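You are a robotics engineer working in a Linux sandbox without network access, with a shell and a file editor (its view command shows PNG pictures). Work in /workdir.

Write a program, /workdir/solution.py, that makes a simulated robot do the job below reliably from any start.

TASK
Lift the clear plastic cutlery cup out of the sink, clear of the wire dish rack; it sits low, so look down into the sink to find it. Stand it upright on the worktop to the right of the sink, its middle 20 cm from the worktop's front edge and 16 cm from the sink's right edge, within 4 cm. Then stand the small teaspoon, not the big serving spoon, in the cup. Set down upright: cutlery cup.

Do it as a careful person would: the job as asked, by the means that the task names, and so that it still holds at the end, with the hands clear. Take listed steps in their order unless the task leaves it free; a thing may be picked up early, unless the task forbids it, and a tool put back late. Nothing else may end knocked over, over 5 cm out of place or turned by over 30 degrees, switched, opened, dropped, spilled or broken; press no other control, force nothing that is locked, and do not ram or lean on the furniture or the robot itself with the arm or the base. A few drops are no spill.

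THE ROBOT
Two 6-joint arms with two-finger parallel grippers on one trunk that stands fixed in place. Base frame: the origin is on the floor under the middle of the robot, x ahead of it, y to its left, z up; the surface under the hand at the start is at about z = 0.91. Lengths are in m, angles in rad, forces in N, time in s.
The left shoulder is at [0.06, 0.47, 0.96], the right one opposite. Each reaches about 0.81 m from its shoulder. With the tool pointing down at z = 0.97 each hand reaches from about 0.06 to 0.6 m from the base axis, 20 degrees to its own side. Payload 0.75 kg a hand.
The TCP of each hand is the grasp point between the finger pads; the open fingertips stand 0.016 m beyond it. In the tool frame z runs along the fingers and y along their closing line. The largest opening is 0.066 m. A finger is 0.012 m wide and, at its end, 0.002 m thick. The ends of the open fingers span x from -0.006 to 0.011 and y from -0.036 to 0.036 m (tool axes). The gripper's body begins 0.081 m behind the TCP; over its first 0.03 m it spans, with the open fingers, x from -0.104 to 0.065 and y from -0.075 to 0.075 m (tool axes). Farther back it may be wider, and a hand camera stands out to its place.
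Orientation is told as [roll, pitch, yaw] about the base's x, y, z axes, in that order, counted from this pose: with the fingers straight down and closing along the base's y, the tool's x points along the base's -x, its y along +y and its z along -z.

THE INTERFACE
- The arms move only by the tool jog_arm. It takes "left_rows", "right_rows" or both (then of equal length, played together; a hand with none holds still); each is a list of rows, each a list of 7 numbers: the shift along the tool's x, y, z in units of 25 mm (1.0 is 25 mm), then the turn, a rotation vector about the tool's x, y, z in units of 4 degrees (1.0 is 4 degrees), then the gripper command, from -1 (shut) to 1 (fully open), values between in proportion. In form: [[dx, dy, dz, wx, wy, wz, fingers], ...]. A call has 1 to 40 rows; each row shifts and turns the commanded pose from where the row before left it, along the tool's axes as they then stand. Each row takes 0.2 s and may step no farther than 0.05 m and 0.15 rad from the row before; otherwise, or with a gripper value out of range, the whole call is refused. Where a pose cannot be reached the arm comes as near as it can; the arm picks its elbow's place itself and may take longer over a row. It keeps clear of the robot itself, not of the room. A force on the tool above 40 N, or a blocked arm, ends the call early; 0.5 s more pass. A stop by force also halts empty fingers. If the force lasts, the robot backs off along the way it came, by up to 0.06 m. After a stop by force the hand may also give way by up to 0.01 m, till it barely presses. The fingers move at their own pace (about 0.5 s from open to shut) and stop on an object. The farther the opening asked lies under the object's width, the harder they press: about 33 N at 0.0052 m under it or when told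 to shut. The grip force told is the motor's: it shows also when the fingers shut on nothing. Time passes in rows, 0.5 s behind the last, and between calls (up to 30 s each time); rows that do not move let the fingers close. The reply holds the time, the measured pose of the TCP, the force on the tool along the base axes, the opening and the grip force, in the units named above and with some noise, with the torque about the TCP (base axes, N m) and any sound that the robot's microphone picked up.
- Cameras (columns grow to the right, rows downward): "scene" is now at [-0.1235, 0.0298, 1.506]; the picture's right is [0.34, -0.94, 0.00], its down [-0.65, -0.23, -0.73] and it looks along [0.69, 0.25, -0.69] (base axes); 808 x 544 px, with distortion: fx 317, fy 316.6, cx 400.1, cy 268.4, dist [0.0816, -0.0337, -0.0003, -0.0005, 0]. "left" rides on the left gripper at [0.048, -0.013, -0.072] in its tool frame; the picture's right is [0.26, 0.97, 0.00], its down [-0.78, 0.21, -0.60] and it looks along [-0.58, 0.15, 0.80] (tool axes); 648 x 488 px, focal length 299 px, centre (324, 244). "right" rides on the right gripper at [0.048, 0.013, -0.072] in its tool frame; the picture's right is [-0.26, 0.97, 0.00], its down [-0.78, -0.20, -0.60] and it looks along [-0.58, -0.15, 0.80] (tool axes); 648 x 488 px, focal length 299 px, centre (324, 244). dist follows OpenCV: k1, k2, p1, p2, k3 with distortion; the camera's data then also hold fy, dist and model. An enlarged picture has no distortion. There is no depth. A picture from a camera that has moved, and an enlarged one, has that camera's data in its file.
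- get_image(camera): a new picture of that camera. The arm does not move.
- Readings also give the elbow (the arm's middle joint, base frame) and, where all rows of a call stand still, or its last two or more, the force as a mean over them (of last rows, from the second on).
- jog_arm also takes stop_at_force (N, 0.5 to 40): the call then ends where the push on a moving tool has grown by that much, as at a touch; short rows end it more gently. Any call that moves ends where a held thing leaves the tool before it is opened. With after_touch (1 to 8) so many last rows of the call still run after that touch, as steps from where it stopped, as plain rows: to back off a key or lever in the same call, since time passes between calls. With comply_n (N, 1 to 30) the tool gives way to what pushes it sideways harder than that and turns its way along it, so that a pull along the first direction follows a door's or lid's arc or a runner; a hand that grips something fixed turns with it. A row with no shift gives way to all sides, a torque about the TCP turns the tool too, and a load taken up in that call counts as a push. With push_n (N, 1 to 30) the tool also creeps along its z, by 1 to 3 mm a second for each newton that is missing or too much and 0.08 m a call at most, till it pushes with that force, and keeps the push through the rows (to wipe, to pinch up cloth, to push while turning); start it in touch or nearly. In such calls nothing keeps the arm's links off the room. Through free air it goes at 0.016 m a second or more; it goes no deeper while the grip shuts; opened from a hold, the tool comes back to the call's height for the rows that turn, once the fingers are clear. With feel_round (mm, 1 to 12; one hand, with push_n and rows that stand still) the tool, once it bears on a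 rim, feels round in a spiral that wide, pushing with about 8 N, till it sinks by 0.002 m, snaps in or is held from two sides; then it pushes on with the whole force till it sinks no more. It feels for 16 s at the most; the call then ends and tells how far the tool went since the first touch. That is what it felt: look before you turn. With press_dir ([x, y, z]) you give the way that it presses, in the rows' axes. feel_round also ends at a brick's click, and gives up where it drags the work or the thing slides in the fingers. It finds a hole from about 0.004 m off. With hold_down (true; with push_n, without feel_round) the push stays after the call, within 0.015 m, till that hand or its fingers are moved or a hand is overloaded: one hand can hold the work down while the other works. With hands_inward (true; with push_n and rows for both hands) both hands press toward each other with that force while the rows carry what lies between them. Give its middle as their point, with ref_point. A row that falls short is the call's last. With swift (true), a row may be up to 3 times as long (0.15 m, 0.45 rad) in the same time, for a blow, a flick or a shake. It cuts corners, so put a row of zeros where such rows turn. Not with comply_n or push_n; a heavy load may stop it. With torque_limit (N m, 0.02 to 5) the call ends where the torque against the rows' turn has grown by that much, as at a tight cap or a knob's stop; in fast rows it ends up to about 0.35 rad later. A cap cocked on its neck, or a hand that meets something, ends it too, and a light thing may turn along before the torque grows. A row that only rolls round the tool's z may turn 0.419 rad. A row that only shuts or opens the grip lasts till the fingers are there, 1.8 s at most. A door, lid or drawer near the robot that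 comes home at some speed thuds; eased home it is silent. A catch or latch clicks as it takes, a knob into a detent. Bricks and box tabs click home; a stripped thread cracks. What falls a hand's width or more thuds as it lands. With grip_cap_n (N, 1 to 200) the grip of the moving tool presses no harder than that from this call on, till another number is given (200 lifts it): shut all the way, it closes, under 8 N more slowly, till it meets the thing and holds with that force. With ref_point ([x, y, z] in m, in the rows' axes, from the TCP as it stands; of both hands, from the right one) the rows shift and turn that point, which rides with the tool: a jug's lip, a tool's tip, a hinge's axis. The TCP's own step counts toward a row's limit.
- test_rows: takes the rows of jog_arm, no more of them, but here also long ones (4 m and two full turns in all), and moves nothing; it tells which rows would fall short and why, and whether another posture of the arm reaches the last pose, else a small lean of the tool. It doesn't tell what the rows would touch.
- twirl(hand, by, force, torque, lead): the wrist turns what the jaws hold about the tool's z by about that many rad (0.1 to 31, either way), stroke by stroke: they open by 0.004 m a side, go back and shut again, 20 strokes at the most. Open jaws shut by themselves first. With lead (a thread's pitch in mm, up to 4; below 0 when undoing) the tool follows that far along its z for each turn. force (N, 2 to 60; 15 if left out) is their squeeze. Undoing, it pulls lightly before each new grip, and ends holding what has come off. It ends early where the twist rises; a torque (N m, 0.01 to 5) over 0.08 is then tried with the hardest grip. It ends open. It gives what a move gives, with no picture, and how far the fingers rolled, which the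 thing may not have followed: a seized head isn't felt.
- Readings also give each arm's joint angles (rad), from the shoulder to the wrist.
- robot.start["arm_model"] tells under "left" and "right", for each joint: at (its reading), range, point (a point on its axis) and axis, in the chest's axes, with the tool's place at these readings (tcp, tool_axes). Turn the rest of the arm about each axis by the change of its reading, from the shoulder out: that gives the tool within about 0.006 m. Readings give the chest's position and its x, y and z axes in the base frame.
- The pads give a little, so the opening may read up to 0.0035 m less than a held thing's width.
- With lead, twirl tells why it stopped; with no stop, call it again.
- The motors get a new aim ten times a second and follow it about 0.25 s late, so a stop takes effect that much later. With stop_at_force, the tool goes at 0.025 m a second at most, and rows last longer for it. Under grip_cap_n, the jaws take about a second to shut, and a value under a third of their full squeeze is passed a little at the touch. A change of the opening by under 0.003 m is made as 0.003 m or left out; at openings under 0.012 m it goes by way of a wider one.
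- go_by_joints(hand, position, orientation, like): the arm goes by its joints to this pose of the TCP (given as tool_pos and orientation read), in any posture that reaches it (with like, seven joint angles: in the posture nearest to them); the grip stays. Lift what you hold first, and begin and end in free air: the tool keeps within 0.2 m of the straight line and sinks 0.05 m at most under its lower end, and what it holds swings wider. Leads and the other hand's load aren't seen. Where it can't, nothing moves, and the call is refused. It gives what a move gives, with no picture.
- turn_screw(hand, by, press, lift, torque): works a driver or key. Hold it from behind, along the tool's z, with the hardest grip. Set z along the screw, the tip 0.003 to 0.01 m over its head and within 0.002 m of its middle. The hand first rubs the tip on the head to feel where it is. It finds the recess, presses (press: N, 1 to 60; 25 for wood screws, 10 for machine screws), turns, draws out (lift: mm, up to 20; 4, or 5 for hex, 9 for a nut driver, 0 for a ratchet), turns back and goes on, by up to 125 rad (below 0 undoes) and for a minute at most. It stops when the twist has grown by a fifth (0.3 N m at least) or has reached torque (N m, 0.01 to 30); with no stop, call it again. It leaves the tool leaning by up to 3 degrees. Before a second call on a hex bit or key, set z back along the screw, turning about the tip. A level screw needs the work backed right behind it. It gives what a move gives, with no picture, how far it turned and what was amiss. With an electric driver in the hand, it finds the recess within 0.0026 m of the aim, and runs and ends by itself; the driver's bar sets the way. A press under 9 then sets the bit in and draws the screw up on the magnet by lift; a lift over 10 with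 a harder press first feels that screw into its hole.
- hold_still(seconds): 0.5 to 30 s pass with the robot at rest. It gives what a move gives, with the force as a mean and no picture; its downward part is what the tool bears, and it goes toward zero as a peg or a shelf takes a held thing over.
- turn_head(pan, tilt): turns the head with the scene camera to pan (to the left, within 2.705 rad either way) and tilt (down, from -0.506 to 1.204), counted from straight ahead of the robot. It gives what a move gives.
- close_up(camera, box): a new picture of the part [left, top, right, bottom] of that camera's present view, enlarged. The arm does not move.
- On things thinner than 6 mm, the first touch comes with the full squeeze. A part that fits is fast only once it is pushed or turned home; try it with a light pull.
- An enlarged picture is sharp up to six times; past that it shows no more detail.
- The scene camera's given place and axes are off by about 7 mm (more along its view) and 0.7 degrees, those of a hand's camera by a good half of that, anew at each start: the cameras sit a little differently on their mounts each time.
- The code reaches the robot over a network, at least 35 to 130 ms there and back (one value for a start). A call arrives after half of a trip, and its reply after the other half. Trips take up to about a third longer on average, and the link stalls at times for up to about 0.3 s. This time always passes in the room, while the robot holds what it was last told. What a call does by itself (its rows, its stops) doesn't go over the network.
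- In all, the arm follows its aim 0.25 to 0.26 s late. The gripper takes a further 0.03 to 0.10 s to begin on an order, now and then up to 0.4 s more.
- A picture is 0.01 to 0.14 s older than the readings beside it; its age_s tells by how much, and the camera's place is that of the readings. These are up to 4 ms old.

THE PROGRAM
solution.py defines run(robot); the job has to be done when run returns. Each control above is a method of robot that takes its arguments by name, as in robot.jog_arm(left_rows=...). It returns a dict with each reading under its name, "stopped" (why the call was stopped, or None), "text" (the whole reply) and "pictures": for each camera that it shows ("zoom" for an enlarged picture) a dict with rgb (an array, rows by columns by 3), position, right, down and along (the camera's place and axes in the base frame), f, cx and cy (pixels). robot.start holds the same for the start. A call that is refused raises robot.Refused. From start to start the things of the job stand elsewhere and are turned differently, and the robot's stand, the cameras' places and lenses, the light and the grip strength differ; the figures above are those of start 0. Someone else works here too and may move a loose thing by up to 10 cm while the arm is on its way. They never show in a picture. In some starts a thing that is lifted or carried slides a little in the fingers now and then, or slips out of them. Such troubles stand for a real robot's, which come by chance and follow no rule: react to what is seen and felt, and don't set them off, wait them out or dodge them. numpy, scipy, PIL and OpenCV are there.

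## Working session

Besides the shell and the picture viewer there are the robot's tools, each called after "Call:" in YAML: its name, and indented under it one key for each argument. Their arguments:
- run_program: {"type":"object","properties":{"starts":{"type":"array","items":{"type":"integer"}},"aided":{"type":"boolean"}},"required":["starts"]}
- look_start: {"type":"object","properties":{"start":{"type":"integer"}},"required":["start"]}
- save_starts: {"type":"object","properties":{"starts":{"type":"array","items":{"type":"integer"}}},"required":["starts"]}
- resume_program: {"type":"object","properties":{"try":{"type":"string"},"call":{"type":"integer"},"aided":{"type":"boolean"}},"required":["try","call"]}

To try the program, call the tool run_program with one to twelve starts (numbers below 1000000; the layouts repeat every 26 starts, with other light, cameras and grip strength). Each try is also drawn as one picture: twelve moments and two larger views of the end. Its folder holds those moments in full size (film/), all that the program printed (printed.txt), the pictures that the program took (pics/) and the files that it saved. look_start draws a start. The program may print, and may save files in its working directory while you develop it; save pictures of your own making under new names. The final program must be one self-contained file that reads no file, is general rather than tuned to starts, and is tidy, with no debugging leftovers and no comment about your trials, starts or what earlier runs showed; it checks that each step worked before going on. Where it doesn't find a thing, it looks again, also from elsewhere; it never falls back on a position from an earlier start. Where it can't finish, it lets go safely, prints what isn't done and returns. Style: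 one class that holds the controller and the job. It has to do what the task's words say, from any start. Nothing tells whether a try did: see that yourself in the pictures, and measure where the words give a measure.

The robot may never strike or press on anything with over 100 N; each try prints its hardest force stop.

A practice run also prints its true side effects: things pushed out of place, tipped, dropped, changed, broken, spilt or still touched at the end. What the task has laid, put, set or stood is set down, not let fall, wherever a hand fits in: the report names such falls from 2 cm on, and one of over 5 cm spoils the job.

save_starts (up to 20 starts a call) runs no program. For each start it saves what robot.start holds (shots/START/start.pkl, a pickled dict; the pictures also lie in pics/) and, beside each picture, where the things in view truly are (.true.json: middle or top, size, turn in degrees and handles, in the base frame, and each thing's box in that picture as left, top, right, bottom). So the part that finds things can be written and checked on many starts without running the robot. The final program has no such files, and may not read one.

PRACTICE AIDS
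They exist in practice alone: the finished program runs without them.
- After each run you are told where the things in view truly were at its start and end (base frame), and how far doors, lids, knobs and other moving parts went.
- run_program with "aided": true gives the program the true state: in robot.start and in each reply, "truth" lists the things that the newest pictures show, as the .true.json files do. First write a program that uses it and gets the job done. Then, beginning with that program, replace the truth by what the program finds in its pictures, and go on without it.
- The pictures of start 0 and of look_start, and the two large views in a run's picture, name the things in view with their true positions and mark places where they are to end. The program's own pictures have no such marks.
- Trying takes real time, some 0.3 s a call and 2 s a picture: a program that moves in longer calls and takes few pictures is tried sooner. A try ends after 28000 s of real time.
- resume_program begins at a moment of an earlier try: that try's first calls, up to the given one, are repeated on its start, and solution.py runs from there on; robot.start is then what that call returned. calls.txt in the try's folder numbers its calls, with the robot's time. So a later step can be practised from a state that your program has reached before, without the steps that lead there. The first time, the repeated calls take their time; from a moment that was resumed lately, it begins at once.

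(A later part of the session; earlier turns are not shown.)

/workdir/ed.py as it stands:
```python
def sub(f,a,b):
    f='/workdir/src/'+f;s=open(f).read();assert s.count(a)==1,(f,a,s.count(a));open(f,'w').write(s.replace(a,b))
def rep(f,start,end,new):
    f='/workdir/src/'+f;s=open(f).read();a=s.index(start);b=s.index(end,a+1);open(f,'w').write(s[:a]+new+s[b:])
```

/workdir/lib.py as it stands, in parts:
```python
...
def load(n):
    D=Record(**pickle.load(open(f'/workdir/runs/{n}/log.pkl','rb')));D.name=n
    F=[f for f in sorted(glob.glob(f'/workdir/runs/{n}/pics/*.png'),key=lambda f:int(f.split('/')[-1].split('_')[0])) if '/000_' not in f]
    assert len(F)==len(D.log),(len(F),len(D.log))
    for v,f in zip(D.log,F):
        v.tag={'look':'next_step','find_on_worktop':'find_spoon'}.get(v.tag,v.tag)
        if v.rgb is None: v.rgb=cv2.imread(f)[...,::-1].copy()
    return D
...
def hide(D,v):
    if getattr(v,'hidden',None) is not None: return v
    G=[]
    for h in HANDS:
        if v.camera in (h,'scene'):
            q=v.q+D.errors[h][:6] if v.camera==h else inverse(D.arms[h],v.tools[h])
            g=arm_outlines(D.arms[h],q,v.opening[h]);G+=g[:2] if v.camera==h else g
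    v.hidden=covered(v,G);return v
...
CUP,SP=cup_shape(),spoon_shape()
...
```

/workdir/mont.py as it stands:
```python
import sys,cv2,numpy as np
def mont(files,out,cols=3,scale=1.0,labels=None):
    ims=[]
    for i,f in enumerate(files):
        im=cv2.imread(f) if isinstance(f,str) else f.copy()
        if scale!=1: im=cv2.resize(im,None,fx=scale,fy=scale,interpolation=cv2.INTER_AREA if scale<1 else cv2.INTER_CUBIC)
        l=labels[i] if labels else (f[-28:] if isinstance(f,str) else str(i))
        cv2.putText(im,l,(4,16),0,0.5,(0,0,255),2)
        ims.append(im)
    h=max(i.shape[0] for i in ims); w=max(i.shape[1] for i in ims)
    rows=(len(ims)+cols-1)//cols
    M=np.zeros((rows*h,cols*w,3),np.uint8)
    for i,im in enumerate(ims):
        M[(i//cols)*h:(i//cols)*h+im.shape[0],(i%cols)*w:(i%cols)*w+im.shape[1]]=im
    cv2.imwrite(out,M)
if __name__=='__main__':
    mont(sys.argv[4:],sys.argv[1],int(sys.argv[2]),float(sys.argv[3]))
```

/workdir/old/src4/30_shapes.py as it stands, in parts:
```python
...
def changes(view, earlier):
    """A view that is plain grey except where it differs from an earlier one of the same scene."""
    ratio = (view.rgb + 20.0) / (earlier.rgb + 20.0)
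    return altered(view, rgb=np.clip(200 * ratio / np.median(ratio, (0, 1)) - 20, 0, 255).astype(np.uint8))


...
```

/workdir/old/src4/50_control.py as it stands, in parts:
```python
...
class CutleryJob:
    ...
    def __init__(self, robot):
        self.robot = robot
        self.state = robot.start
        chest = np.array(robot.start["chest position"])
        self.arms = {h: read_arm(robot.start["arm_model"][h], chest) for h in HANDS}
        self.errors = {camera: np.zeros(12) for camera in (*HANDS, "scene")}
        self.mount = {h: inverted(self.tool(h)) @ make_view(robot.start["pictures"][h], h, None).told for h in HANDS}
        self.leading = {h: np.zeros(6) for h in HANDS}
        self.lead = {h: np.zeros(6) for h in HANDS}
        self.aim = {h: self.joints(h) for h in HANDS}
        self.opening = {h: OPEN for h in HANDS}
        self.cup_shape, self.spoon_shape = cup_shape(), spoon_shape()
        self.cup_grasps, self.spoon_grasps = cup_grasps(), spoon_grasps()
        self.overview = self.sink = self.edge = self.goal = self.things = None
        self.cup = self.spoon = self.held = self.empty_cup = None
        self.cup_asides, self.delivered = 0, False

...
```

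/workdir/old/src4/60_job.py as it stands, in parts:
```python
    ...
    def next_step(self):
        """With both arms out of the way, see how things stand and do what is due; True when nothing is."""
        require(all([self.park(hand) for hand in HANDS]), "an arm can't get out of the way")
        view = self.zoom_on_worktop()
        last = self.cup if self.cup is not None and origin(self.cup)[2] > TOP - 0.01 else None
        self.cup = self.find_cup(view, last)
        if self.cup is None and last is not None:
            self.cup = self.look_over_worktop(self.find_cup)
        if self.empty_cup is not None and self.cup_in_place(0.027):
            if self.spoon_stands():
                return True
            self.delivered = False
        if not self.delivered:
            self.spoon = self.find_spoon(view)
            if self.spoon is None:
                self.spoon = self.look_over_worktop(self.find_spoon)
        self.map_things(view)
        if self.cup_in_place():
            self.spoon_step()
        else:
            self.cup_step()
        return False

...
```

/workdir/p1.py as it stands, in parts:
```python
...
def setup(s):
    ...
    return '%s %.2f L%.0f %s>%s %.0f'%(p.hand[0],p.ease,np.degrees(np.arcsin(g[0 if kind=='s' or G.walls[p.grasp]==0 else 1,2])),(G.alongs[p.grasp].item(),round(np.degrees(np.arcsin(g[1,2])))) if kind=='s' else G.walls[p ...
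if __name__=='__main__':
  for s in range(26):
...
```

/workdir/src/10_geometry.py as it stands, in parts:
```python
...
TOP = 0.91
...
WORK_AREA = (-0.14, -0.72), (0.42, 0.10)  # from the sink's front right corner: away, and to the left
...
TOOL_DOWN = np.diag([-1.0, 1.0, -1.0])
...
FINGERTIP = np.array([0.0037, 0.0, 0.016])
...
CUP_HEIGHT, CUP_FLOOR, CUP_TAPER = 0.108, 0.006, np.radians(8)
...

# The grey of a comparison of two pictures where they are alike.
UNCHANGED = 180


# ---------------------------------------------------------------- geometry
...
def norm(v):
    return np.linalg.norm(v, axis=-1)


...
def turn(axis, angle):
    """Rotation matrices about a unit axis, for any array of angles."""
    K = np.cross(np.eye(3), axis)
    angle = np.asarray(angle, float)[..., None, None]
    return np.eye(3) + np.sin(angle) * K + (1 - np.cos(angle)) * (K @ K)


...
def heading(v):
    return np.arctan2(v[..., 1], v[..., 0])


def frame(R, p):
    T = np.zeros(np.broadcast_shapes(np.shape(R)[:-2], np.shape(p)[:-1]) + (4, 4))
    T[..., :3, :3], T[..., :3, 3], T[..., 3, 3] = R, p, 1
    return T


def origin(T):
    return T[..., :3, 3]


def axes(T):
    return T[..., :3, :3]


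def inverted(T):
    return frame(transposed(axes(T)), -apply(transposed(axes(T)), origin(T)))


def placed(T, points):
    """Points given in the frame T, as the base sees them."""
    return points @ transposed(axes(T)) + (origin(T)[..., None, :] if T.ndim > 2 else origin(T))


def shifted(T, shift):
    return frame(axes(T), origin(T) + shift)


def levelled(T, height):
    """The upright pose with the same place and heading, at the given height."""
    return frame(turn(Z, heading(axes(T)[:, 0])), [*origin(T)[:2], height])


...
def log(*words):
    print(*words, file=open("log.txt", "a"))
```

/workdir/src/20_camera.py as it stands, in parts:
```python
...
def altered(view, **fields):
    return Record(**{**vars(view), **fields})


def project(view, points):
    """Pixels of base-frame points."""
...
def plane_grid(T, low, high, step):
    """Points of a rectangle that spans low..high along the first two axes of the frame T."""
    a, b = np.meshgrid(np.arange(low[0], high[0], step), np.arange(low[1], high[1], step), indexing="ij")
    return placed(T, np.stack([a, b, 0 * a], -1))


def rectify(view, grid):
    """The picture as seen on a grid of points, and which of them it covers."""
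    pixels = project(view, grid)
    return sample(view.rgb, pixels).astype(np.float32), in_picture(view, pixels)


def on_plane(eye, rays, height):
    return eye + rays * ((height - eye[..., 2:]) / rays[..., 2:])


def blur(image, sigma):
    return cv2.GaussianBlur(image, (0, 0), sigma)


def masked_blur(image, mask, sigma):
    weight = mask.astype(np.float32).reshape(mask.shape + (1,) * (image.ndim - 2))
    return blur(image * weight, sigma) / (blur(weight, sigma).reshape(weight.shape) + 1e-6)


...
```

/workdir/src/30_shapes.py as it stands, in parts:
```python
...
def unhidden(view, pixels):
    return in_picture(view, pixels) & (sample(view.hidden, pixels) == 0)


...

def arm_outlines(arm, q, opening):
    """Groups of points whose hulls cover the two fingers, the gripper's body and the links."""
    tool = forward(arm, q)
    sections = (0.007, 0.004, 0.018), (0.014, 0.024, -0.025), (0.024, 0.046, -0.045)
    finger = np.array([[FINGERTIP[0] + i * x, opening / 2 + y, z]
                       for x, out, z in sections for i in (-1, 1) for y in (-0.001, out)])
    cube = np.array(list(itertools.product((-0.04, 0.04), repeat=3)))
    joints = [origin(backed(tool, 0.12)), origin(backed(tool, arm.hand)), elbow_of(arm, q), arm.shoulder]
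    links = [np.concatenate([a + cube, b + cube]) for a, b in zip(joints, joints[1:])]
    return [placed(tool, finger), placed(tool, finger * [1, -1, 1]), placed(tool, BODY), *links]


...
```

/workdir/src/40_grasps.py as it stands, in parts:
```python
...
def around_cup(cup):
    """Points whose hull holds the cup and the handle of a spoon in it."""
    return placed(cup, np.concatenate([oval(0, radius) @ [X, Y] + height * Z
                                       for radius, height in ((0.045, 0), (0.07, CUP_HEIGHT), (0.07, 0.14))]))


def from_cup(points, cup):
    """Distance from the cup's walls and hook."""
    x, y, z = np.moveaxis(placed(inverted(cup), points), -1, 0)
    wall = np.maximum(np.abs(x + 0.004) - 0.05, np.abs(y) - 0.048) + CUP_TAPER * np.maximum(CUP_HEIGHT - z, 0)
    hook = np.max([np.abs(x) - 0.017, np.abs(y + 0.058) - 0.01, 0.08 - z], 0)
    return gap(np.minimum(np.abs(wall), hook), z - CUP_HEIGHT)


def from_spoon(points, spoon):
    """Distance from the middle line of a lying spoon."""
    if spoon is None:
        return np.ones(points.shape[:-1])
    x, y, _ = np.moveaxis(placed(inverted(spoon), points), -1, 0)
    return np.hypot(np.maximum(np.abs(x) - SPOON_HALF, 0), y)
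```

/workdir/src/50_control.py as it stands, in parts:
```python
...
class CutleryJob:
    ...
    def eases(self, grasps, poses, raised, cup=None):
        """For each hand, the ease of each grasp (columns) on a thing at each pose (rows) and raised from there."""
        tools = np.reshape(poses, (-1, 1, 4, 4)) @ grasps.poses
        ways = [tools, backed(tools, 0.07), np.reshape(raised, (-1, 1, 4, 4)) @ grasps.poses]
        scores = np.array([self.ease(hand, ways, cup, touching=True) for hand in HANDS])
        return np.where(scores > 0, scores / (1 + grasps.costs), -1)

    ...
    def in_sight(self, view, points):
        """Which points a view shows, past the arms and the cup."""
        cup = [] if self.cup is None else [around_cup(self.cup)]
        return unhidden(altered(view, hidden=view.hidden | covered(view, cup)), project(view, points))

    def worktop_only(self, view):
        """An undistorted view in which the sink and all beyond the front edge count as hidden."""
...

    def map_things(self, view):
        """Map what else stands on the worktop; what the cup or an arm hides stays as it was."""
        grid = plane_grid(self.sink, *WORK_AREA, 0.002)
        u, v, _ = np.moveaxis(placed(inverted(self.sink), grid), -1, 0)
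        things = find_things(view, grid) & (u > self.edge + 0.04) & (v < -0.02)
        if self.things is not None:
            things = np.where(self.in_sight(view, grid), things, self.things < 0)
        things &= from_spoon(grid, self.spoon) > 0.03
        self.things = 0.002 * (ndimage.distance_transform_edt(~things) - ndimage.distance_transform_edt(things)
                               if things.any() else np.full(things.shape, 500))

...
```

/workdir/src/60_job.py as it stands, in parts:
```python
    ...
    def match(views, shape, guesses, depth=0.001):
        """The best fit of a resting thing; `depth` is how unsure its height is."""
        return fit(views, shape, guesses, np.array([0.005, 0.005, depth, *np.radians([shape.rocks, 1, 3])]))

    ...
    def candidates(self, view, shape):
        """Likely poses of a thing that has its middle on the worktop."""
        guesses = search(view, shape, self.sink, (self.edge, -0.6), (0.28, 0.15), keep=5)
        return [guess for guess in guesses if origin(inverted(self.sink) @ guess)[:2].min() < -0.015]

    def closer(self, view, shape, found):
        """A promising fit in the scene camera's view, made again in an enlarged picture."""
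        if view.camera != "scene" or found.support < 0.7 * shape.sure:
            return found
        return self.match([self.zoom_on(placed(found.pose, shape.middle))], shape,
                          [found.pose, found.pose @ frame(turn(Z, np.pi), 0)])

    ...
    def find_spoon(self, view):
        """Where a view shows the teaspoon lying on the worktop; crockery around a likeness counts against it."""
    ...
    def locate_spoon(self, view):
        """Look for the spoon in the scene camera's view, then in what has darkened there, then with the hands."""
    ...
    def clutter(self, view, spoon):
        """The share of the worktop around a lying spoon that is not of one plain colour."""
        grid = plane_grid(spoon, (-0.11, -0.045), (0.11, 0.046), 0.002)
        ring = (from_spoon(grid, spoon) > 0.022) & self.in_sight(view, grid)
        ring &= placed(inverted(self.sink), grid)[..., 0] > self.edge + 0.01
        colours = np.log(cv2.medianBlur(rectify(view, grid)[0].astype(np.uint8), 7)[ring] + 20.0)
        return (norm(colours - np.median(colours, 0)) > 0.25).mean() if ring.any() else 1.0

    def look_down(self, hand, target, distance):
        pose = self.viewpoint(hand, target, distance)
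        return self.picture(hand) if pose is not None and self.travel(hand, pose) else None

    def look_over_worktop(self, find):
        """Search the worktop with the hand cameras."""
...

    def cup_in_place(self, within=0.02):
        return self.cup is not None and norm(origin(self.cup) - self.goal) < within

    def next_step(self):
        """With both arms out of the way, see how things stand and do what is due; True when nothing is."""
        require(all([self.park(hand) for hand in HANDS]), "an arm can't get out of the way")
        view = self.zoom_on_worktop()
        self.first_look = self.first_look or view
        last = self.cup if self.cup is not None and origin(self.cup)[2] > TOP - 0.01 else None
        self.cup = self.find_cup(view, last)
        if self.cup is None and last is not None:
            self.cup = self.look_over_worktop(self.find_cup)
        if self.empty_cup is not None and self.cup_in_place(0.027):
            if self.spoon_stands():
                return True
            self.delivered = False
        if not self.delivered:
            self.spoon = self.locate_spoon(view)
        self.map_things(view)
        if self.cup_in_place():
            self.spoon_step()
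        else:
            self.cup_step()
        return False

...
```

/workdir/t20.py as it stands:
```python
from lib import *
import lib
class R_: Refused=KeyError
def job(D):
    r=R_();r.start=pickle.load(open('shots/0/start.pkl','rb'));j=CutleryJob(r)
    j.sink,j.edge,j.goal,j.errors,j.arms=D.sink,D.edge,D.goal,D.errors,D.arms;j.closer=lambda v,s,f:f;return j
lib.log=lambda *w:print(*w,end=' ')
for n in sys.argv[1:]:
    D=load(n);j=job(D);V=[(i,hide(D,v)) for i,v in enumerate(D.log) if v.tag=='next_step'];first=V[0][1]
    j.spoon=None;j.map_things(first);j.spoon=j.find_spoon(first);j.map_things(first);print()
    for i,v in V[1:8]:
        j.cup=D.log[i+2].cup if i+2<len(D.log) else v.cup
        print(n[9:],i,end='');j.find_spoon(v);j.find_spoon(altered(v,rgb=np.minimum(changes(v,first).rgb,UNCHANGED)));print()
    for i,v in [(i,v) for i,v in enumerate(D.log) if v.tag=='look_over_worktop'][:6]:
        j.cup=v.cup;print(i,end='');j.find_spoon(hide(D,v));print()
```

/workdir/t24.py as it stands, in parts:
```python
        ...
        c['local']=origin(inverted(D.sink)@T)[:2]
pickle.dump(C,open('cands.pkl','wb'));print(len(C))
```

```bash
cd /workdir && cat > t25.py <<'E'
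from lib import *
C=pickle.load(open('cands.pkl','rb'))
T=[c for c in C if c['true']];F=[c for c in C if c['true'] is False and not c['near']]
print(len(T),len(F))
def m(L,f):
    ims=[np.ascontiguousarray(np.rot90(c['fine'])[...,::-1]) for c in L]
    ims=[np.vstack([np.full((36,200,3),255,np.uint8),i]) for i in ims]
    for i,c in zip(ims,L):
        cv2.putText(i,'%s %d %s %.2f c%.2f'%(c['run'][9:],c['i'],c['tag'][0]+c['cam'][0],c['support'],c['clutter']),(1,13),0,.42,(0,0,200),1)
        cv2.putText(i,' '.join('%.2f'%p for p in c['parts'])+(' CUP' if c['oncup'] else ''),(1,30),0,.42,(0,0,0),1)
    while len(ims)%7: ims.append(ims[0]*0)
    return np.vstack([np.hstack(ims[k:k+7]) for k in range(0,len(ims),7)])
if __name__=='__main__':
    T.sort(key=lambda c:c['support']);F.sort(key=lambda c:-c['support'])
    print(np.percentile([c['support'] for c in T],[0,1,5,25,50]),np.percentile([c['clutter'] for c in T],[50,75,90,95,99,100]))
    cv2.imwrite('v.png',np.vstack([m(T[:21],0),np.zeros((8,1400,3),np.uint8),m(F[:56],0)]))
E
python t25.py
```

```text
448 1162
[0.598 0.748 0.938 1.167 1.312] [0.044 0.082 0.171 0.232 0.746 0.772]
```

View /workdir/v.png

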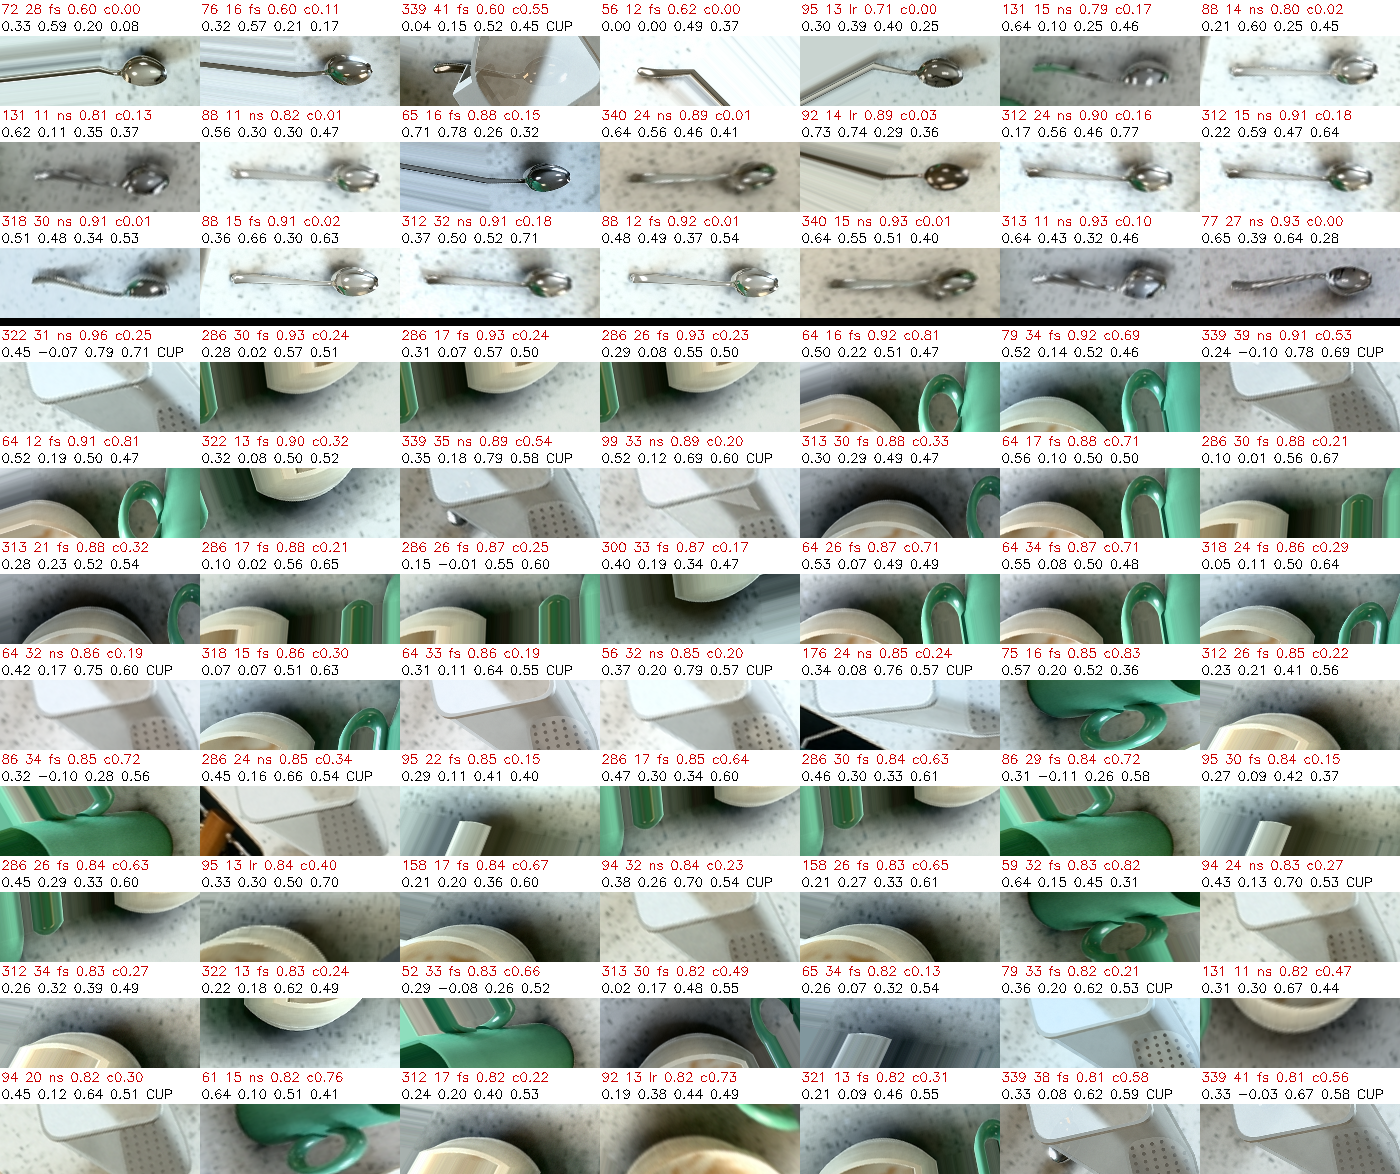

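```bash
cd /workdir && cat > t26.py <<'E'
from t25 import *
from scipy.optimize import minimize
T=[c for c in T if c['visible']>.9 and not c['oncup']];F=[c for c in F if not c['oncup'] and c['support']>.6]
xs,ys=np.meshgrid(np.arange(-.11,.11,.002),np.arange(-.045,.046,.002),indexing='ij')
def feats(c):
    r=c['ring'];p=np.log(cv2.medianBlur(c['patch'],7)+20.0).astype(np.float32)
    if r.sum()<50: return np.ones(9)
    lum=p.mean(-1);ch=p-lum[...,None];tint=norm(ch-np.median(ch[r],0))
    g=np.hypot(cv2.Sobel(lum,-1,1,0,scale=1/8),cv2.Sobel(lum,-1,0,1,scale=1/8))
    raw=np.log(c['patch'].mean(-1)+20.0).astype(np.float32);tex=blur(np.abs(raw-lum),2.0)
    # band-pass: sharp things stand out from a smooth version
    sm=masked_blur(lum,r,4.0);bp=np.abs(lum-sm)
    cs=masked_blur(ch,r,4.0);cb=norm(ch-cs)
    return np.array([(tint[r]>.05).mean(),(tint[r]>.1).mean(),(g[r]>.04).mean(),(g[r]>.08).mean(),(bp[r]>.05).mean(),(bp[r]>.1).mean(),(cb[r]>.02).mean(),(tex[r]<.3*np.median(tex[r])).mean(),(cb[r]>.04).mean()])
N=['t05','t10','g04','g08','bp05','bp10','cb02','tex','cb04']
A,B=(np.array([np.r_[c['support'],c['clutter'],c['parts'][:2].min(),c['parts'][:2].mean(),c['dark'],feats(c)] for c in L]) for L in (T,F))
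N=['sup','clut','bmin','bmean','dbowl','dhandle','dout']+N
print(len(A),len(B))
for k,n in enumerate(N): print('%-8s T'%n,np.percentile(A[:,k],[0,2,50,98,100]).round(2),' F',np.percentile(B[:,k],[0,2,10,50,98,100]).round(2))
import itertools
res=[]
for ks in list(itertools.combinations(range(1,len(N)),1))+list(itertools.combinations(range(1,len(N)),2)):
    best=None
    for w in itertools.product([-4,-3,-2,-1.5,-1,-.6,-.3,.3,.6,1,1.5],repeat=len(ks)):
        a,b=A[:,0]+A[:,ks]@w,B[:,0]+B[:,ks]@w
        mrg=(np.sort(a)[:3].mean()-np.sort(b)[-3:].mean())/(np.median(a)-np.median(b))
        if best is None or mrg>best[0]: best=(mrg,[N[k] for k in ks],w,np.sort(a)[:3].round(2),np.sort(b)[-3:].round(2))
    res.append(best)
for r in sorted(res,key=lambda r:-r[0])[:14]: print('%.2f'%r[0],*r[1:])
for r in res[:len(N)-1]: print('%.2f'%r[0],*r[1:])
pickle.dump((A,B,N),open('ab.pkl','wb'))
E
python t26.py
```

```text
448 1162
435 919
sup      T [0.79 0.91 1.32 1.48 1.6 ]  F [0.6  0.61 0.64 0.7  0.85 0.93]
clut     T [0.   0.   0.04 0.35 0.77]  F [0.03 0.15 0.36 0.66 0.86 0.94]
bmin     T [-0.02  0.15  0.48  0.67  0.81]  F [-0.39 -0.17 -0.04  0.16  0.34  0.47]
bmean    T [0.15 0.28 0.58 0.73 0.83]  F [-0.09  0.    0.08  0.24  0.4   0.48]
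dbowl    T [0.68 0.76 0.89 0.99 1.  ]  F [0.06 0.17 0.46 0.81 1.   1.  ]
dhandle  T [0.46 0.57 0.94 1.   1.  ]  F [0.56 0.65 0.78 0.92 1.   1.  ]
dout     T [0.13 0.15 0.23 0.35 0.46]  F [0.05 0.11 0.26 0.47 0.68 0.8 ]
t05      T [0.   0.   0.01 0.25 0.37]  F [0.   0.14 0.3  0.51 0.99 1.  ]
t10      T [0.   0.   0.   0.06 0.12]  F [0.   0.03 0.17 0.32 0.63 0.95]
g04      T [0.   0.   0.01 0.07 0.11]  F [0.   0.03 0.12 0.2  0.31 0.34]
g08      T [0.   0.   0.   0.01 0.02]  F [0.   0.   0.04 0.08 0.13 0.15]
bp05     T [0.   0.   0.02 0.07 0.12]  F [0.01 0.08 0.2  0.3  0.46 0.51]
bp10     T [0.   0.   0.   0.02 0.04]  F [0.   0.01 0.09 0.16 0.27 0.32]
cb02     T [0.   0.   0.01 0.04 0.07]  F [0.   0.01 0.12 0.35 0.48 0.53]
tex      T [0.   0.   0.   0.12 0.15]  F [0.   0.   0.   0.02 0.17 0.24]
cb04     T [0.   0.   0.   0.02 0.05]  F [0.   0.   0.04 0.22 0.33 0.39]
16797.55 ['bmin', 'g04'] (-4, -4) [-1.75 -1.61 -1.58] [1.01 1.13 1.2 ]
3064.36 ['clut', 'dhandle'] (1, -0.6) [0.47 0.48 0.49] [1.18 1.2  1.2 ]
2535.04 ['bmean', 'dout'] (-1.5, 0.3) [0.08 0.12 0.17] [0.84 0.85 0.85]
1479.28 ['dout', 'g04'] (1.5, 1.5) [1.05 1.08 1.1 ] [2.15 2.16 2.16]
985.02 ['bmean', 'bp10'] (-1.5, 0.6) [-0.01  0.04  0.13] [0.86 0.89 0.9 ]
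697.03 ['dbowl', 't05'] (1.5, 1.5) [2.03 2.09 2.11] [3.65 3.65 3.67]
682.79 ['t05', 'cb02'] (1.5, -0.3) [0.81 0.83 0.83] [2.15 2.15 2.22]
589.54 ['bmean', 'cb02'] (-1.5, 0.3) [-0.01  0.04  0.13] [0.86 0.88 0.9 ]
506.95 ['bmean', 'bp05'] (-4, -3) [-1.78 -1.77 -1.77] [0.41 0.44 0.57]
449.09 ['bmin', 'tex'] (-2, -3) [-0.35 -0.32 -0.32] [1.19 1.26 1.41]
346.43 ['t05', 't10'] (0.3, 1.5) [0.81 0.81 0.82] [2.34 2.35 2.38]
301.01 ['clut', 'tex'] (1, 0.3) [0.83 0.83 0.9 ] [1.72 1.72 1.73]
282.75 ['t10', 'bp05'] (0.6, 1.5) [0.82 0.82 0.84] [1.81 1.81 1.82]
216.92 ['bmean', 'dhandle'] (-1.5, -4) [-3.79 -3.73 -3.66] [-1.91 -1.91 -1.91]
4.45 ['clut'] (1.5,) [0.82 0.83 0.9 ] [2.12 2.13 2.19]
22.96 ['bmin'] (-2,) [-0.23 -0.18 -0.12] [1.2  1.27 1.42]
11.04 ['bmean'] (-2,) [-0.31 -0.26 -0.18] [0.79 0.82 0.82]
-0.21 ['dbowl'] (0.3,) [1.03 1.06 1.07] [1.18 1.19 1.2 ]
0.10 ['dhandle'] (-0.6,) [0.43 0.45 0.46] [0.38 0.38 0.4 ]
-0.19 ['dout'] (-0.6,) [0.68 0.69 0.71] [0.84 0.84 0.84]
14.19 ['t05'] (1.5,) [0.81 0.83 0.83] [2.24 2.25 2.31]
-0.02 ['t10'] (-3,) [0.71 0.8  0.81] [0.79 0.82 0.82]
-0.04 ['g04'] (-3,) [0.68 0.76 0.8 ] [0.79 0.79 0.79]
-0.06 ['g08'] (-4,) [0.77 0.78 0.8 ] [0.82 0.84 0.85]
0.02 ['bp05'] (-3,) [0.67 0.74 0.77] [0.69 0.69 0.72]
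-0.04 ['bp10'] (-4,) [0.74 0.79 0.8 ] [0.82 0.83 0.84]
-0.06 ['cb02'] (-1.5,) [0.69 0.8  0.8 ] [0.82 0.84 0.85]
-0.18 ['tex'] (-0.6,) [0.79 0.8  0.8 ] [0.91 0.91 0.92]
-0.07 ['cb04'] (-4,) [0.58 0.8  0.81] [0.82 0.84 0.85]
```

```bash
cd /workdir && cat > t27.py <<'E'
from t25 import *
A,B,N=pickle.load(open('ab.pkl','rb'))
T=[c for c in T if c['visible']>.9 and not c['oncup']];F=[c for c in F if not c['oncup'] and c['support']>.6]
keep=np.array([c['seen'].mean()>.8 or c['tag']!='find_spoon' for c in F]);B=B[keep];F=[c for c,k in zip(F,keep) if k];print(len(B))
import itertools
res=[]
for ks in list(itertools.combinations(range(1,len(N)),1))+list(itertools.combinations(range(1,len(N)),2)):
    best=(-9,)
    for w in itertools.product([-4,-3,-2,-1.5,-1,-.6,-.3,.3,.6,1,1.5],repeat=len(ks)):
        a,b=A[:,0]+A[:,ks]@w,B[:,0]+B[:,ks]@w
        if np.median(a)-np.median(b)<.3: continue
        mrg=(np.sort(a)[:3].mean()-np.sort(b)[-3:].mean())/(np.median(a)-np.median(b))
        if mrg>best[0]: best=(mrg,[N[k] for k in ks],w,np.sort(a)[:3].round(2),np.sort(b)[-3:].round(2))
    res.append(best)
for r in sorted(res,key=lambda r:-r[0])[:8]: print('%.2f'%r[0],*r[1:])
print()
for r in res[:len(N)-1]: print('%.2f'%r[0],*r[1:])
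k=N.index('bp05');a,b=A[:,0]-2*A[:,k],B[:,0]-2*B[:,k]
for c,x in zip(T+F,np.r_[A[:,k],B[:,k]]): c['clutter']=x
print(np.sort(a)[:10].round(2),np.sort(b)[-14:].round(2))
cv2.imwrite('v.png',np.vstack([m([T[i] for i in np.argsort(a)[:14]],0),np.zeros((8,1400,3),np.uint8),m([F[i] for i in np.argsort(-b)[:21]],0)]))
E
python t27.py
```

```text
448 1162
810
0.30 ['dbowl', 'bp05'] (1, -4) [1.41 1.51 1.53] [0.94 0.95 0.96]
0.28 ['dhandle', 'bp05'] (-0.6, -2) [0.31 0.35 0.37] [0.01 0.02 0.03]
0.27 ['dhandle', 't05'] (-0.6, -0.6) [0.4  0.43 0.43] [0.15 0.16 0.23]
0.26 ['dhandle', 'bp10'] (-0.6, -3) [0.35 0.42 0.42] [0.1  0.11 0.14]
0.26 ['dhandle', 'g04'] (-0.6, -1.5) [0.35 0.4  0.4 ] [0.13 0.17 0.17]
0.26 ['bp05', 'cb04'] (-4, 1.5) [0.7  0.72 0.72] [0.35 0.35 0.36]
0.25 ['dhandle', 't10'] (-0.6, -1) [0.42 0.43 0.46] [0.17 0.18 0.26]
0.25 ['bp05', 'cb02'] (-4, 1) [0.69 0.72 0.72] [0.34 0.36 0.37]

0.02 ['clut'] (-0.6,) [0.69 0.73 0.73] [0.69 0.69 0.71]
-0.19 ['bmin'] (0.3,) [0.82 0.84 0.87] [0.97 0.97 0.99]
-0.09 ['bmean'] (1,) [1.16 1.17 1.21] [1.25 1.26 1.28]
-0.21 ['dbowl'] (0.3,) [1.03 1.06 1.07] [1.18 1.19 1.2 ]
0.10 ['dhandle'] (-0.6,) [0.43 0.45 0.46] [0.38 0.38 0.4 ]
-0.02 ['dout'] (-1,) [0.6  0.61 0.63] [0.62 0.62 0.65]
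0.13 ['t05'] (-1.5,) [0.71 0.73 0.74] [0.5  0.5  0.66]
0.08 ['t10'] (-3,) [0.71 0.8  0.81] [0.62 0.62 0.68]
0.16 ['g04'] (-4,) [0.64 0.74 0.78] [0.49 0.5  0.52]
0.04 ['g08'] (-4,) [0.77 0.78 0.8 ] [0.71 0.74 0.8 ]
0.20 ['bp05'] (-3,) [0.67 0.74 0.77] [0.42 0.44 0.44]
0.16 ['bp10'] (-4,) [0.74 0.79 0.8 ] [0.54 0.56 0.65]
0.05 ['cb02'] (-2,) [0.65 0.8  0.8 ] [0.67 0.67 0.71]
-0.18 ['tex'] (-0.6,) [0.79 0.8  0.8 ] [0.91 0.91 0.92]
-0.01 ['cb04'] (-4,) [0.58 0.8  0.81] [0.73 0.74 0.74]
[0.71 0.76 0.78 0.81 0.84 0.86 0.86 0.87 0.88 0.88] [0.38 0.39 0.39 0.39 0.39 0.42 0.43 0.43 0.45 0.48 0.51 0.52 0.53 0.56]
```

View /workdir/v.png

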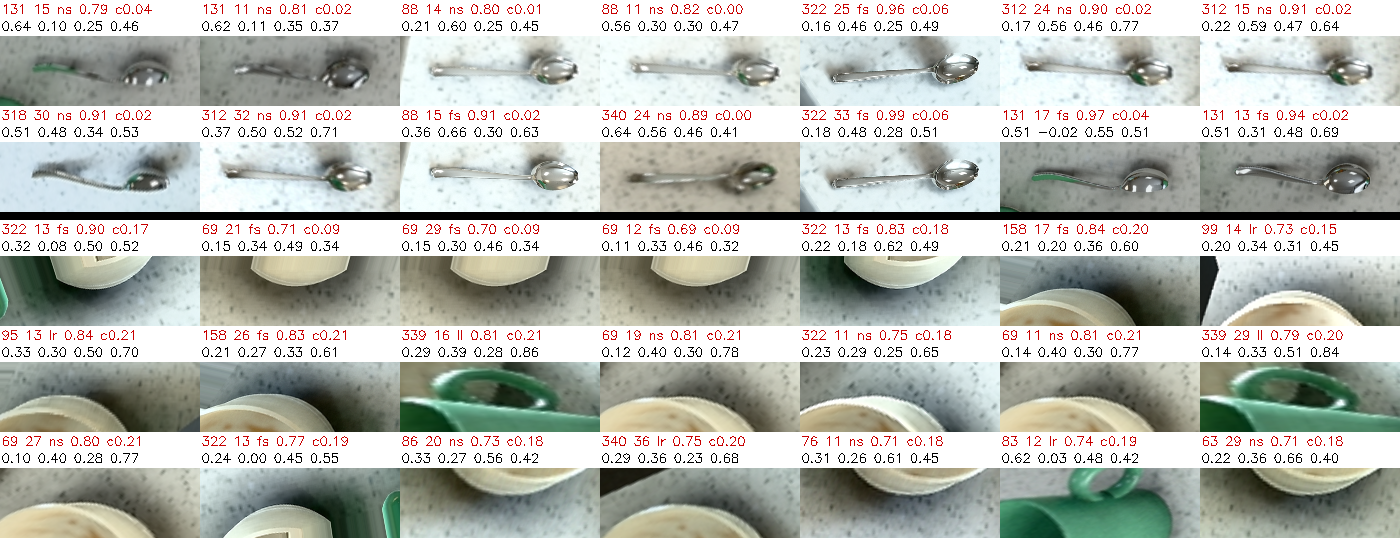

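```bash
cd /workdir && rm -rf old/src3 && cp -r src old/src3 && grep -n "in_sight\|around_cup\|worktop_only\|first_look\|UNCHANGED\|locate_spoon" src/*.py; sed -n 36,72p src/60_job.py
```

```text
src/10_geometry.py:46:UNCHANGED = 180
src/30_shapes.py:181:    grey = (UNCHANGED + 20) * ratio / np.median(ratio, (0, 1)) - 20
src/40_grasps.py:61:def around_cup(cup):
src/50_control.py:22:        self.overview = self.first_look = self.sink = self.edge = self.goal = self.things = None
src/50_control.py:310:    def in_sight(self, view, points):
src/50_control.py:312:        cup = [] if self.cup is None else [around_cup(self.cup)]
src/50_control.py:315:    def worktop_only(self, view):
src/50_control.py:330:            things = np.where(self.in_sight(view, grid), things, self.things < 0)
src/60_job.py:9:        view = self.worktop_only(view) if shape is self.spoon_shape else view
src/60_job.py:38:        shape, view = self.spoon_shape, self.worktop_only(view)
src/60_job.py:51:    def locate_spoon(self, view):
src/60_job.py:53:        darkened = altered(view, rgb=np.minimum(changes(view, self.first_look).rgb, UNCHANGED))
src/60_job.py:63:        ring = (from_spoon(grid, spoon) > 0.022) & self.in_sight(view, grid)
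src/60_job.py:321:        self.first_look = self.first_look or view
src/60_job.py:331:            self.spoon = self.locate_spoon(view)
    def find_spoon(self, view):
        """Where a view shows the teaspoon lying on the worktop; crockery around a likeness counts against it."""
        shape, view = self.spoon_shape, self.worktop_only(view)
        fits = [self.match([view], shape, [guess]) for guess in self.candidates(view, shape)
                if self.from_things(origin(guess)) > 0]
        if not fits:
            return None

        def proof(result):
            return result.support - self.clutter(view, result.pose)

        found = self.closer(view, shape, max(fits, key=proof))
        log("  find sp", view.camera, "%.2f %.2f" % (found.support, self.clutter(view, found.pose)), origin(found.pose).round(3), round(np.degrees(heading(axes(found.pose)[:, 0]))))
        return levelled(found.pose, TOP) if proof(found) > shape.sure else None

    def locate_spoon(self, view):
        """Look for the spoon in the scene camera's view, then in what has darkened there, then with the hands."""
        darkened = altered(view, rgb=np.minimum(changes(view, self.first_look).rgb, UNCHANGED))
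        for picture in (view, darkened):
            spoon = self.find_spoon(picture)
            if spoon is not None:
                return spoon
        return self.look_over_worktop(self.find_spoon)

    def clutter(self, view, spoon):
        """The share of the worktop around a lying spoon that is not of one plain colour."""
        grid = plane_grid(spoon, (-0.11, -0.045), (0.11, 0.046), 0.002)
        ring = (from_spoon(grid, spoon) > 0.022) & self.in_sight(view, grid)
        ring &= placed(inverted(self.sink), grid)[..., 0] > self.edge + 0.01
        colours = np.log(cv2.medianBlur(rectify(view, grid)[0].astype(np.uint8), 7)[ring] + 20.0)
        return (norm(colours - np.median(colours, 0)) > 0.25).mean() if ring.any() else 1.0

    def look_down(self, hand, target, distance):
        pose = self.viewpoint(hand, target, distance)
        return self.picture(hand) if pose is not None and self.travel(hand, pose) else None

    def look_over_worktop(self, find):
```

```bash
cd /workdir && cat > p7.py <<'E'
from p1 import *
import sys
def samples(j,st,n=160,seed=0):
    r=np.random.default_rng(seed);d=r.uniform(.045,.1,n);a=r.uniform(0,2*np.pi,n);t=np.radians(r.uniform(-25,25,n))
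    P=shifted(j.spoon@frame(turn(Z,t),0),d[:,None]*turn(Z,a)[...,0])
    pts=placed(P,np.linspace(-.07,.07,7)[:,None]*X);loc=placed(inverted(j.sink),pts)
    ok=(loc[...,0]>j.edge+.015).all(1)&(loc[...,:2].min(-1)<-.015).all(1)&(norm((pts-st)[...,:2]-[.61,-.23])>.055).all(1)&(norm((pts-st)[...,:2]-[.64,-.41])>.09).all(1)
    return P[ok]
if __name__=='__main__':
  tot=[]
  for s in range(26):
    j,st=setup(s);P=samples(j,st)
    e=j.eases(j.spoon_grasps,P,shifted(P,.05*Z)).max((0,2));tot.append([(e<=0).mean(),(e<.15).mean(),(e<.3).mean()])
    if (e<.3).any(): print(s,st[:2].round(2),(origin(j.spoon)-st)[:2].round(2),round(np.degrees(heading(axes(j.spoon)[:,0]))),len(P),np.round(tot[-1],2))
  print(np.mean(tot,0))
E
python p7.py
```

```text
1 [0. 0.] [ 0.55 -0.09] 108 109 [0.24 0.28 0.39]
2 [ 0.05 -0.05] [ 0.51 -0.11] -29 129 [0.04 0.08 0.16]
12 [0. 0.] [ 0.45 -0.32] -143 146 [0.   0.   0.01]
15 [0.05 0.05] [ 0.46 -0.17] 105 155 [0.02 0.04 0.1 ]
18 [0.1 0.1] [ 0.45 -0.21] -171 130 [0.   0.   0.02]
23 [0.1 0.1] [ 0.42 -0.12] -151 157 [0.07 0.08 0.13]
[0.014 0.019 0.031]
```

```bash
cd /workdir && cat > p8.py <<'E'
from p7 import *
def G(leans,cants,twists,allcant=False):
    grasps,costs=[],[]
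    for (along,height),lean,cant,flip,tw in itertools.product(((-0.04,0.0045),(-0.02,0.0078),(0.005,0.012)),np.radians(leans),np.radians(cants),(0,np.pi),np.radians(twists)):
        if along>0 or cant==0 or (allcant and abs(cant)<.3):
            R=turn(Z,tw)@turn(X,cant)@turn(Y,-lean)@turn(Z,flip)@TOOL_DOWN
            depth=(height-0.005*abs(np.sin(lean))-0.013*abs(np.sin(cant)))/-R[2,2]
            grasps.append(frame(R,[along,0,height]+R@(depth*Z-FINGERTIP)));costs.append(0.4*lean**2+2.0*abs(cant)+(0.005-along)*(8 if flip else 5)+1.5*abs(tw))
    return Record(poses=np.array(grasps),costs=np.array(costs))
L,L2,C=np.arange(-45,46,15),np.arange(-60,61,15),[0,-14,14,-28,28]
for name,g,truemug in(('base',G(L,C,[0]),0),('lean60',G(L2,C,[0]),0),('twist25',G(L,C,[0,-25,25]),0),('twist35',G(L,C,[0,-35,35]),0),('both',G(L2,C,[0,-25,25]),0),('allcant',G(L,C,[0],1),0),('cant42',G(L,C+[-42,42],[0]),0),('truemug',G(L,C,[0]),1),('both+mug',G(L2,C,[0,-30,30]),1)):
  o=name+': '
  for s in (1,2,15,23):
    j,st=setup(s);P=samples(j,st)
    if truemug:
        gr=plane_grid(j.sink,*WORK_AREA,0.002)-st;j.things=norm(gr[...,:2]-[.61,-.23])-.045
    e=j.eases(g,P,shifted(P,.05*Z)).max((0,2));o+=str(np.round([(e<=0).mean(),(e<.15).mean()],2))
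    if s==1: bad=P[e<=0]
  print(o,(origin(bad).mean(0)[:2]).round(2) if len(bad) else '')
j,st=setup(1);P=samples(j,st);e=j.eases(j.spoon_grasps,P,shifted(P,.05*Z)).max((0,2))
print(np.c_[origin(P)[:,:2],np.degrees(heading(axes(P)[...,0]))][e<=0].round(2).tolist())
E
python p8.py
```

```text
base: [0.24 0.28][0.04 0.08][0.02 0.04][0.07 0.08] [ 0.62 -0.07]
lean60: [0.22 0.28][0.04 0.08][0.02 0.04][0.07 0.08] [ 0.62 -0.07]
twist25: [0.17 0.25][0.   0.02][0.   0.01][0.01 0.05] [ 0.62 -0.06]
twist35: [0.15 0.24][0. 0.][0. 0.][0.01 0.04] [ 0.62 -0.07]
both: [0.16 0.25][0.   0.02][0.   0.01][0.01 0.05] [ 0.62 -0.07]
allcant: [0.24 0.28][0.04 0.06][0.02 0.04][0.07 0.08] [ 0.62 -0.07]
cant42: [0.04 0.11][0.   0.04][0.   0.01][0.01 0.02] [ 0.62 -0.06]
truemug: [0.24 0.28][0.04 0.08][0.02 0.04][0.07 0.08] [ 0.62 -0.07]
both+mug: [0.14 0.24][0. 0.][0. 0.][0.01 0.04] [ 0.62 -0.07]
[[0.62, -0.11, 110.84], [0.6, -0.02, 118.84], [0.62, -0.04, 117.81], [0.62, -0.1, 89.83], [0.62, -0.09, 118.8], [0.64, -0.1, 100.09], [0.62, -0.05, 92.56], [0.63, -0.05, 94.62], [0.6, -0.05, 115.19], [0.59, -0.07, 130.25], [0.62, -0.06, 91.13], [0.61, -0.05, 124.14], [0.62, -0.09, 102.84], [0.62, -0.1, 129.9], [0.63, -0.14, 124.53], [0.63, -0.04, 127.42], [0.62, -0.03, 121.02], [0.63, -0.09, 114.25], [0.6, -0.02, 117.7], [0.62, -0.1, 109.0], [0.64, -0.1, 94.46], [0.61, -0.05, 125.21], [0.61, -0.03, 129.83], [0.64, -0.07, 92.91], [0.61, -0.09, 108.3], [0.61, -0.03, 121.66]]
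```

```bash
cd /workdir && cat > ed1.py <<'E'
from ed import *
rep('40_grasps.py','def around_cup(cup):','def from_cup(','')
rep('50_control.py','    def in_sight(','    def map_things(','''    def bare_worktop(self, view):
        """An undistorted view in which the sink, the cup and all beyond the front edge count as hidden."""
        pixels = np.stack(np.meshgrid(*map(np.arange, view.hidden.shape[::-1])), -1)
        rays = np.dstack([(pixels - view.centre) / view.f, np.ones(view.hidden.shape)]) @ axes(view.pose).T
        rays[..., 2] = np.minimum(rays[..., 2], -0.01)
        spots = placed(inverted(self.sink), on_plane(origin(view.pose), rays, TOP))
        off = (spots[..., 0] < self.edge + 0.005) | (spots[..., :2].min(-1) > -0.005)
        for height in np.linspace(0, CUP_HEIGHT, 5) if self.cup_on_worktop() else ():
            beside = on_plane(origin(view.pose), rays, TOP + height) - origin(self.cup)
            off |= norm(beside[..., :2]) < 0.045 + 0.22 * height
        return altered(view, hidden=view.hidden | off)

''')
sub('50_control.py',"np.where(self.in_sight(view, grid), things,","np.where(unhidden(self.bare_worktop(view), project(view, grid)), things,")
sub('50_control.py',"self.overview = self.first_look = self.sink","self.overview = self.sink")
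sub('60_job.py',"view = self.worktop_only(view) if","view = self.bare_worktop(view) if")
rep('60_job.py','    def find_spoon(','    def look_down(','''    def find_spoon(self, view):
        """Where a view shows the teaspoon lying on the worktop; crockery around a likeness counts against it."""
        shape, view = self.spoon_shape, self.bare_worktop(view)
        fits = [self.match([view], shape, [guess]) for guess in self.candidates(view, shape)]
        if not fits:
            return None

        def proof(result):
            return result.support - 2 * clutter(view, result.pose)

        found = self.closer(view, shape, max(fits, key=proof))
        log("  find sp", view.camera, "%.2f %.2f" % (found.support, clutter(view, found.pose)), origin(found.pose).round(3), round(np.degrees(heading(axes(found.pose)[:, 0]))))
        return levelled(found.pose, TOP) if proof(found) > shape.sure else None

''')
sub('30_shapes.py',"def arm_outlines(",'''def clutter(view, spoon):
    """The share of the ground around a lying spoon that has sharp outlines, unlike specks and soft shadows."""
    grid = plane_grid(spoon, (-0.11, -0.045), (0.11, 0.046), 0.002)
    ring = (from_spoon(grid, spoon) > 0.022) & unhidden(view, project(view, grid))
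    level = np.log(cv2.medianBlur(rectify(view, grid)[0].astype(np.uint8), 7) + np.float32(20)).mean(-1)
    return (np.abs(level - masked_blur(level, ring, 4.0))[ring] > 0.05).mean() if ring.any() else 1.0


def arm_outlines(''')
sub('10_geometry.py','''
# The grey of a comparison of two pictures where they are alike.
UNCHANGED = 180
''','')
sub('30_shapes.py',"(UNCHANGED + 20) * ratio","200 * ratio")
sub('60_job.py',"        self.first_look = self.first_look or view\n","")
sub('60_job.py',"            self.spoon = self.locate_spoon(view)\n","""            self.spoon = self.find_spoon(view)
            if self.spoon is None:
                self.spoon = self.look_over_worktop(self.find_spoon)
""")
sub('60_job.py',"last = self.cup if self.cup is not None and origin(self.cup)[2] > TOP - 0.01 else None","last = self.cup if self.cup_on_worktop() else None")
sub('60_job.py',"    def cup_in_place(","""    def cup_on_worktop(self):
        return self.cup is not None and origin(self.cup)[2] > TOP - 0.01

    def cup_in_place(""")
E
python ed1.py && cat > t28.py <<'E'
exec(open('t20.py').read().split('lib.log=')[0])
lib.log=lambda *w:print(*w[1:],end=' |')
for n in sys.argv[1:]:
    D=load(n);j=job(D);print(n)
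    for i,v in enumerate(D.log):
        if v.tag in('next_step','look_over_worktop'):
            L=[u for u in D.log[i+1:] if u.tag not in('find_cup','next_step')]
            j.cup=L[0].cup if v.tag=='next_step' and L else v.cup
            print(i,end=' ');j.find_spoon(hide(D,v))
            if i>60: break
    print()
E
python t28.py 018_start292 021_start339 021_start340 | sed 's/  */ /g'; grep -h "^travel" runs/01[0-24-9]*/log.txt | cut -c1-100 | head -40
```

```text
018_start292
11 scene 1.37 0.03 [ 0.45 -0.249 0.91 ] 154 |15 scene 1.14 0.02 [ 0.466 -0.383 0.911] 97 |24 scene 1.13 0.01 [ 0.467 -0.383 0.911] 97 |32 scene 1.13 0.02 [ 0.466 -0.383 0.911] 97 |37 scene 0.61 0.19 [ 0.586 -0.555 0.91 ] 122 |42 scene 0.59 0.18 [ 0.576 -0.528 0.91 ] -81 |46 right 0.84 0.11 [ 0.58 -0.505 0.911] -99 |47 right 0.77 0.14 [ 0.574 -0.522 0.91 ] -82 |48 left 0.87 0.05 [ 0.6 -0.652 0.916] 64 |49 scene 0.62 0.19 [ 0.576 -0.527 0.91 ] -81 |53 right 0.80 0.11 [ 0.58 -0.493 0.91 ] 80 |54 right 0.72 0.13 [ 0.57 -0.509 0.91 ] -86 |55 left 0.62 0.12 [ 0.653 -0.318 0.911] -68 |61 scene 0.92 0.08 [ 0.555 -0.289 0.911] -162 |
021_start339
11 scene 1.18 0.05 [ 0.551 -0.095 0.91 ] 105 |14 right 1.37 0.05 [ 0.552 -0.093 0.91 ] 106 |15 right 0.73 0.22 [ 0.579 -0.428 0.911] 113 |16 left 1.24 0.04 [ 0.553 -0.096 0.91 ] 107 |23 scene 1.17 0.05 [ 0.551 -0.094 0.91 ] 106 |27 right 1.41 0.05 [ 0.551 -0.093 0.91 ] 107 |28 right 0.63 0.21 [ 0.585 -0.427 0.91 ] 109 |29 left 1.19 0.05 [ 0.552 -0.096 0.91 ] 107 |35 scene 0.68 0.28 [ 0.576 -0.417 0.91 ] -91 |39 scene 0.67 0.28 [ 0.575 -0.413 0.91 ] -92 |43 scene 0.67 0.24 [ 0.572 -0.417 0.909] -86 |47 scene 0.69 0.28 [ 0.576 -0.416 0.91 ] -91 |51 scene 0.66 0.28 [ 0.575 -0.413 0.91 ] -92 |55 scene 1.17 0.07 [ 0.551 -0.095 0.91 ] 105 |59 scene 1.08 0.10 [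 0.552 -0.096 0.91 ] 106 |63 scene 1.13 0.07 [ 0.551 -0.094 0.91 ] 105 |
021_start340
11 scene 1.07 0.01 [ 0.559 -0.151 0.91 ] -29 |15 scene 0.93 0.02 [ 0.645 -0.127 0.911] -23 |24 scene 0.89 0.03 [ 0.645 -0.127 0.911] -23 |32 scene 0.70 0.21 [ 0.629 -0.45 0.91 ] -101 |35 right 0.43 0.06 [ 0.613 -0.244 0.91 ] 115 |36 right 0.75 0.20 [ 0.644 -0.514 0.91 ] 134 |37 left 1.13 0.03 [ 0.647 -0.126 0.91 ] -23 |43 scene 0.93 0.03 [ 0.645 -0.127 0.911] -23 |51 scene 0.66 0.20 [ 0.639 -0.499 0.91 ] 123 |55 right 0.40 0.03 [ 0.644 -0.172 0.911] 30 |56 right 0.74 0.18 [ 0.645 -0.516 0.91 ] 137 |57 left 1.09 0.03 [ 0.646 -0.126 0.91 ] -23 |63 scene 0.93 0.02 [ 0.645 -0.127 0.911] -23 |
```

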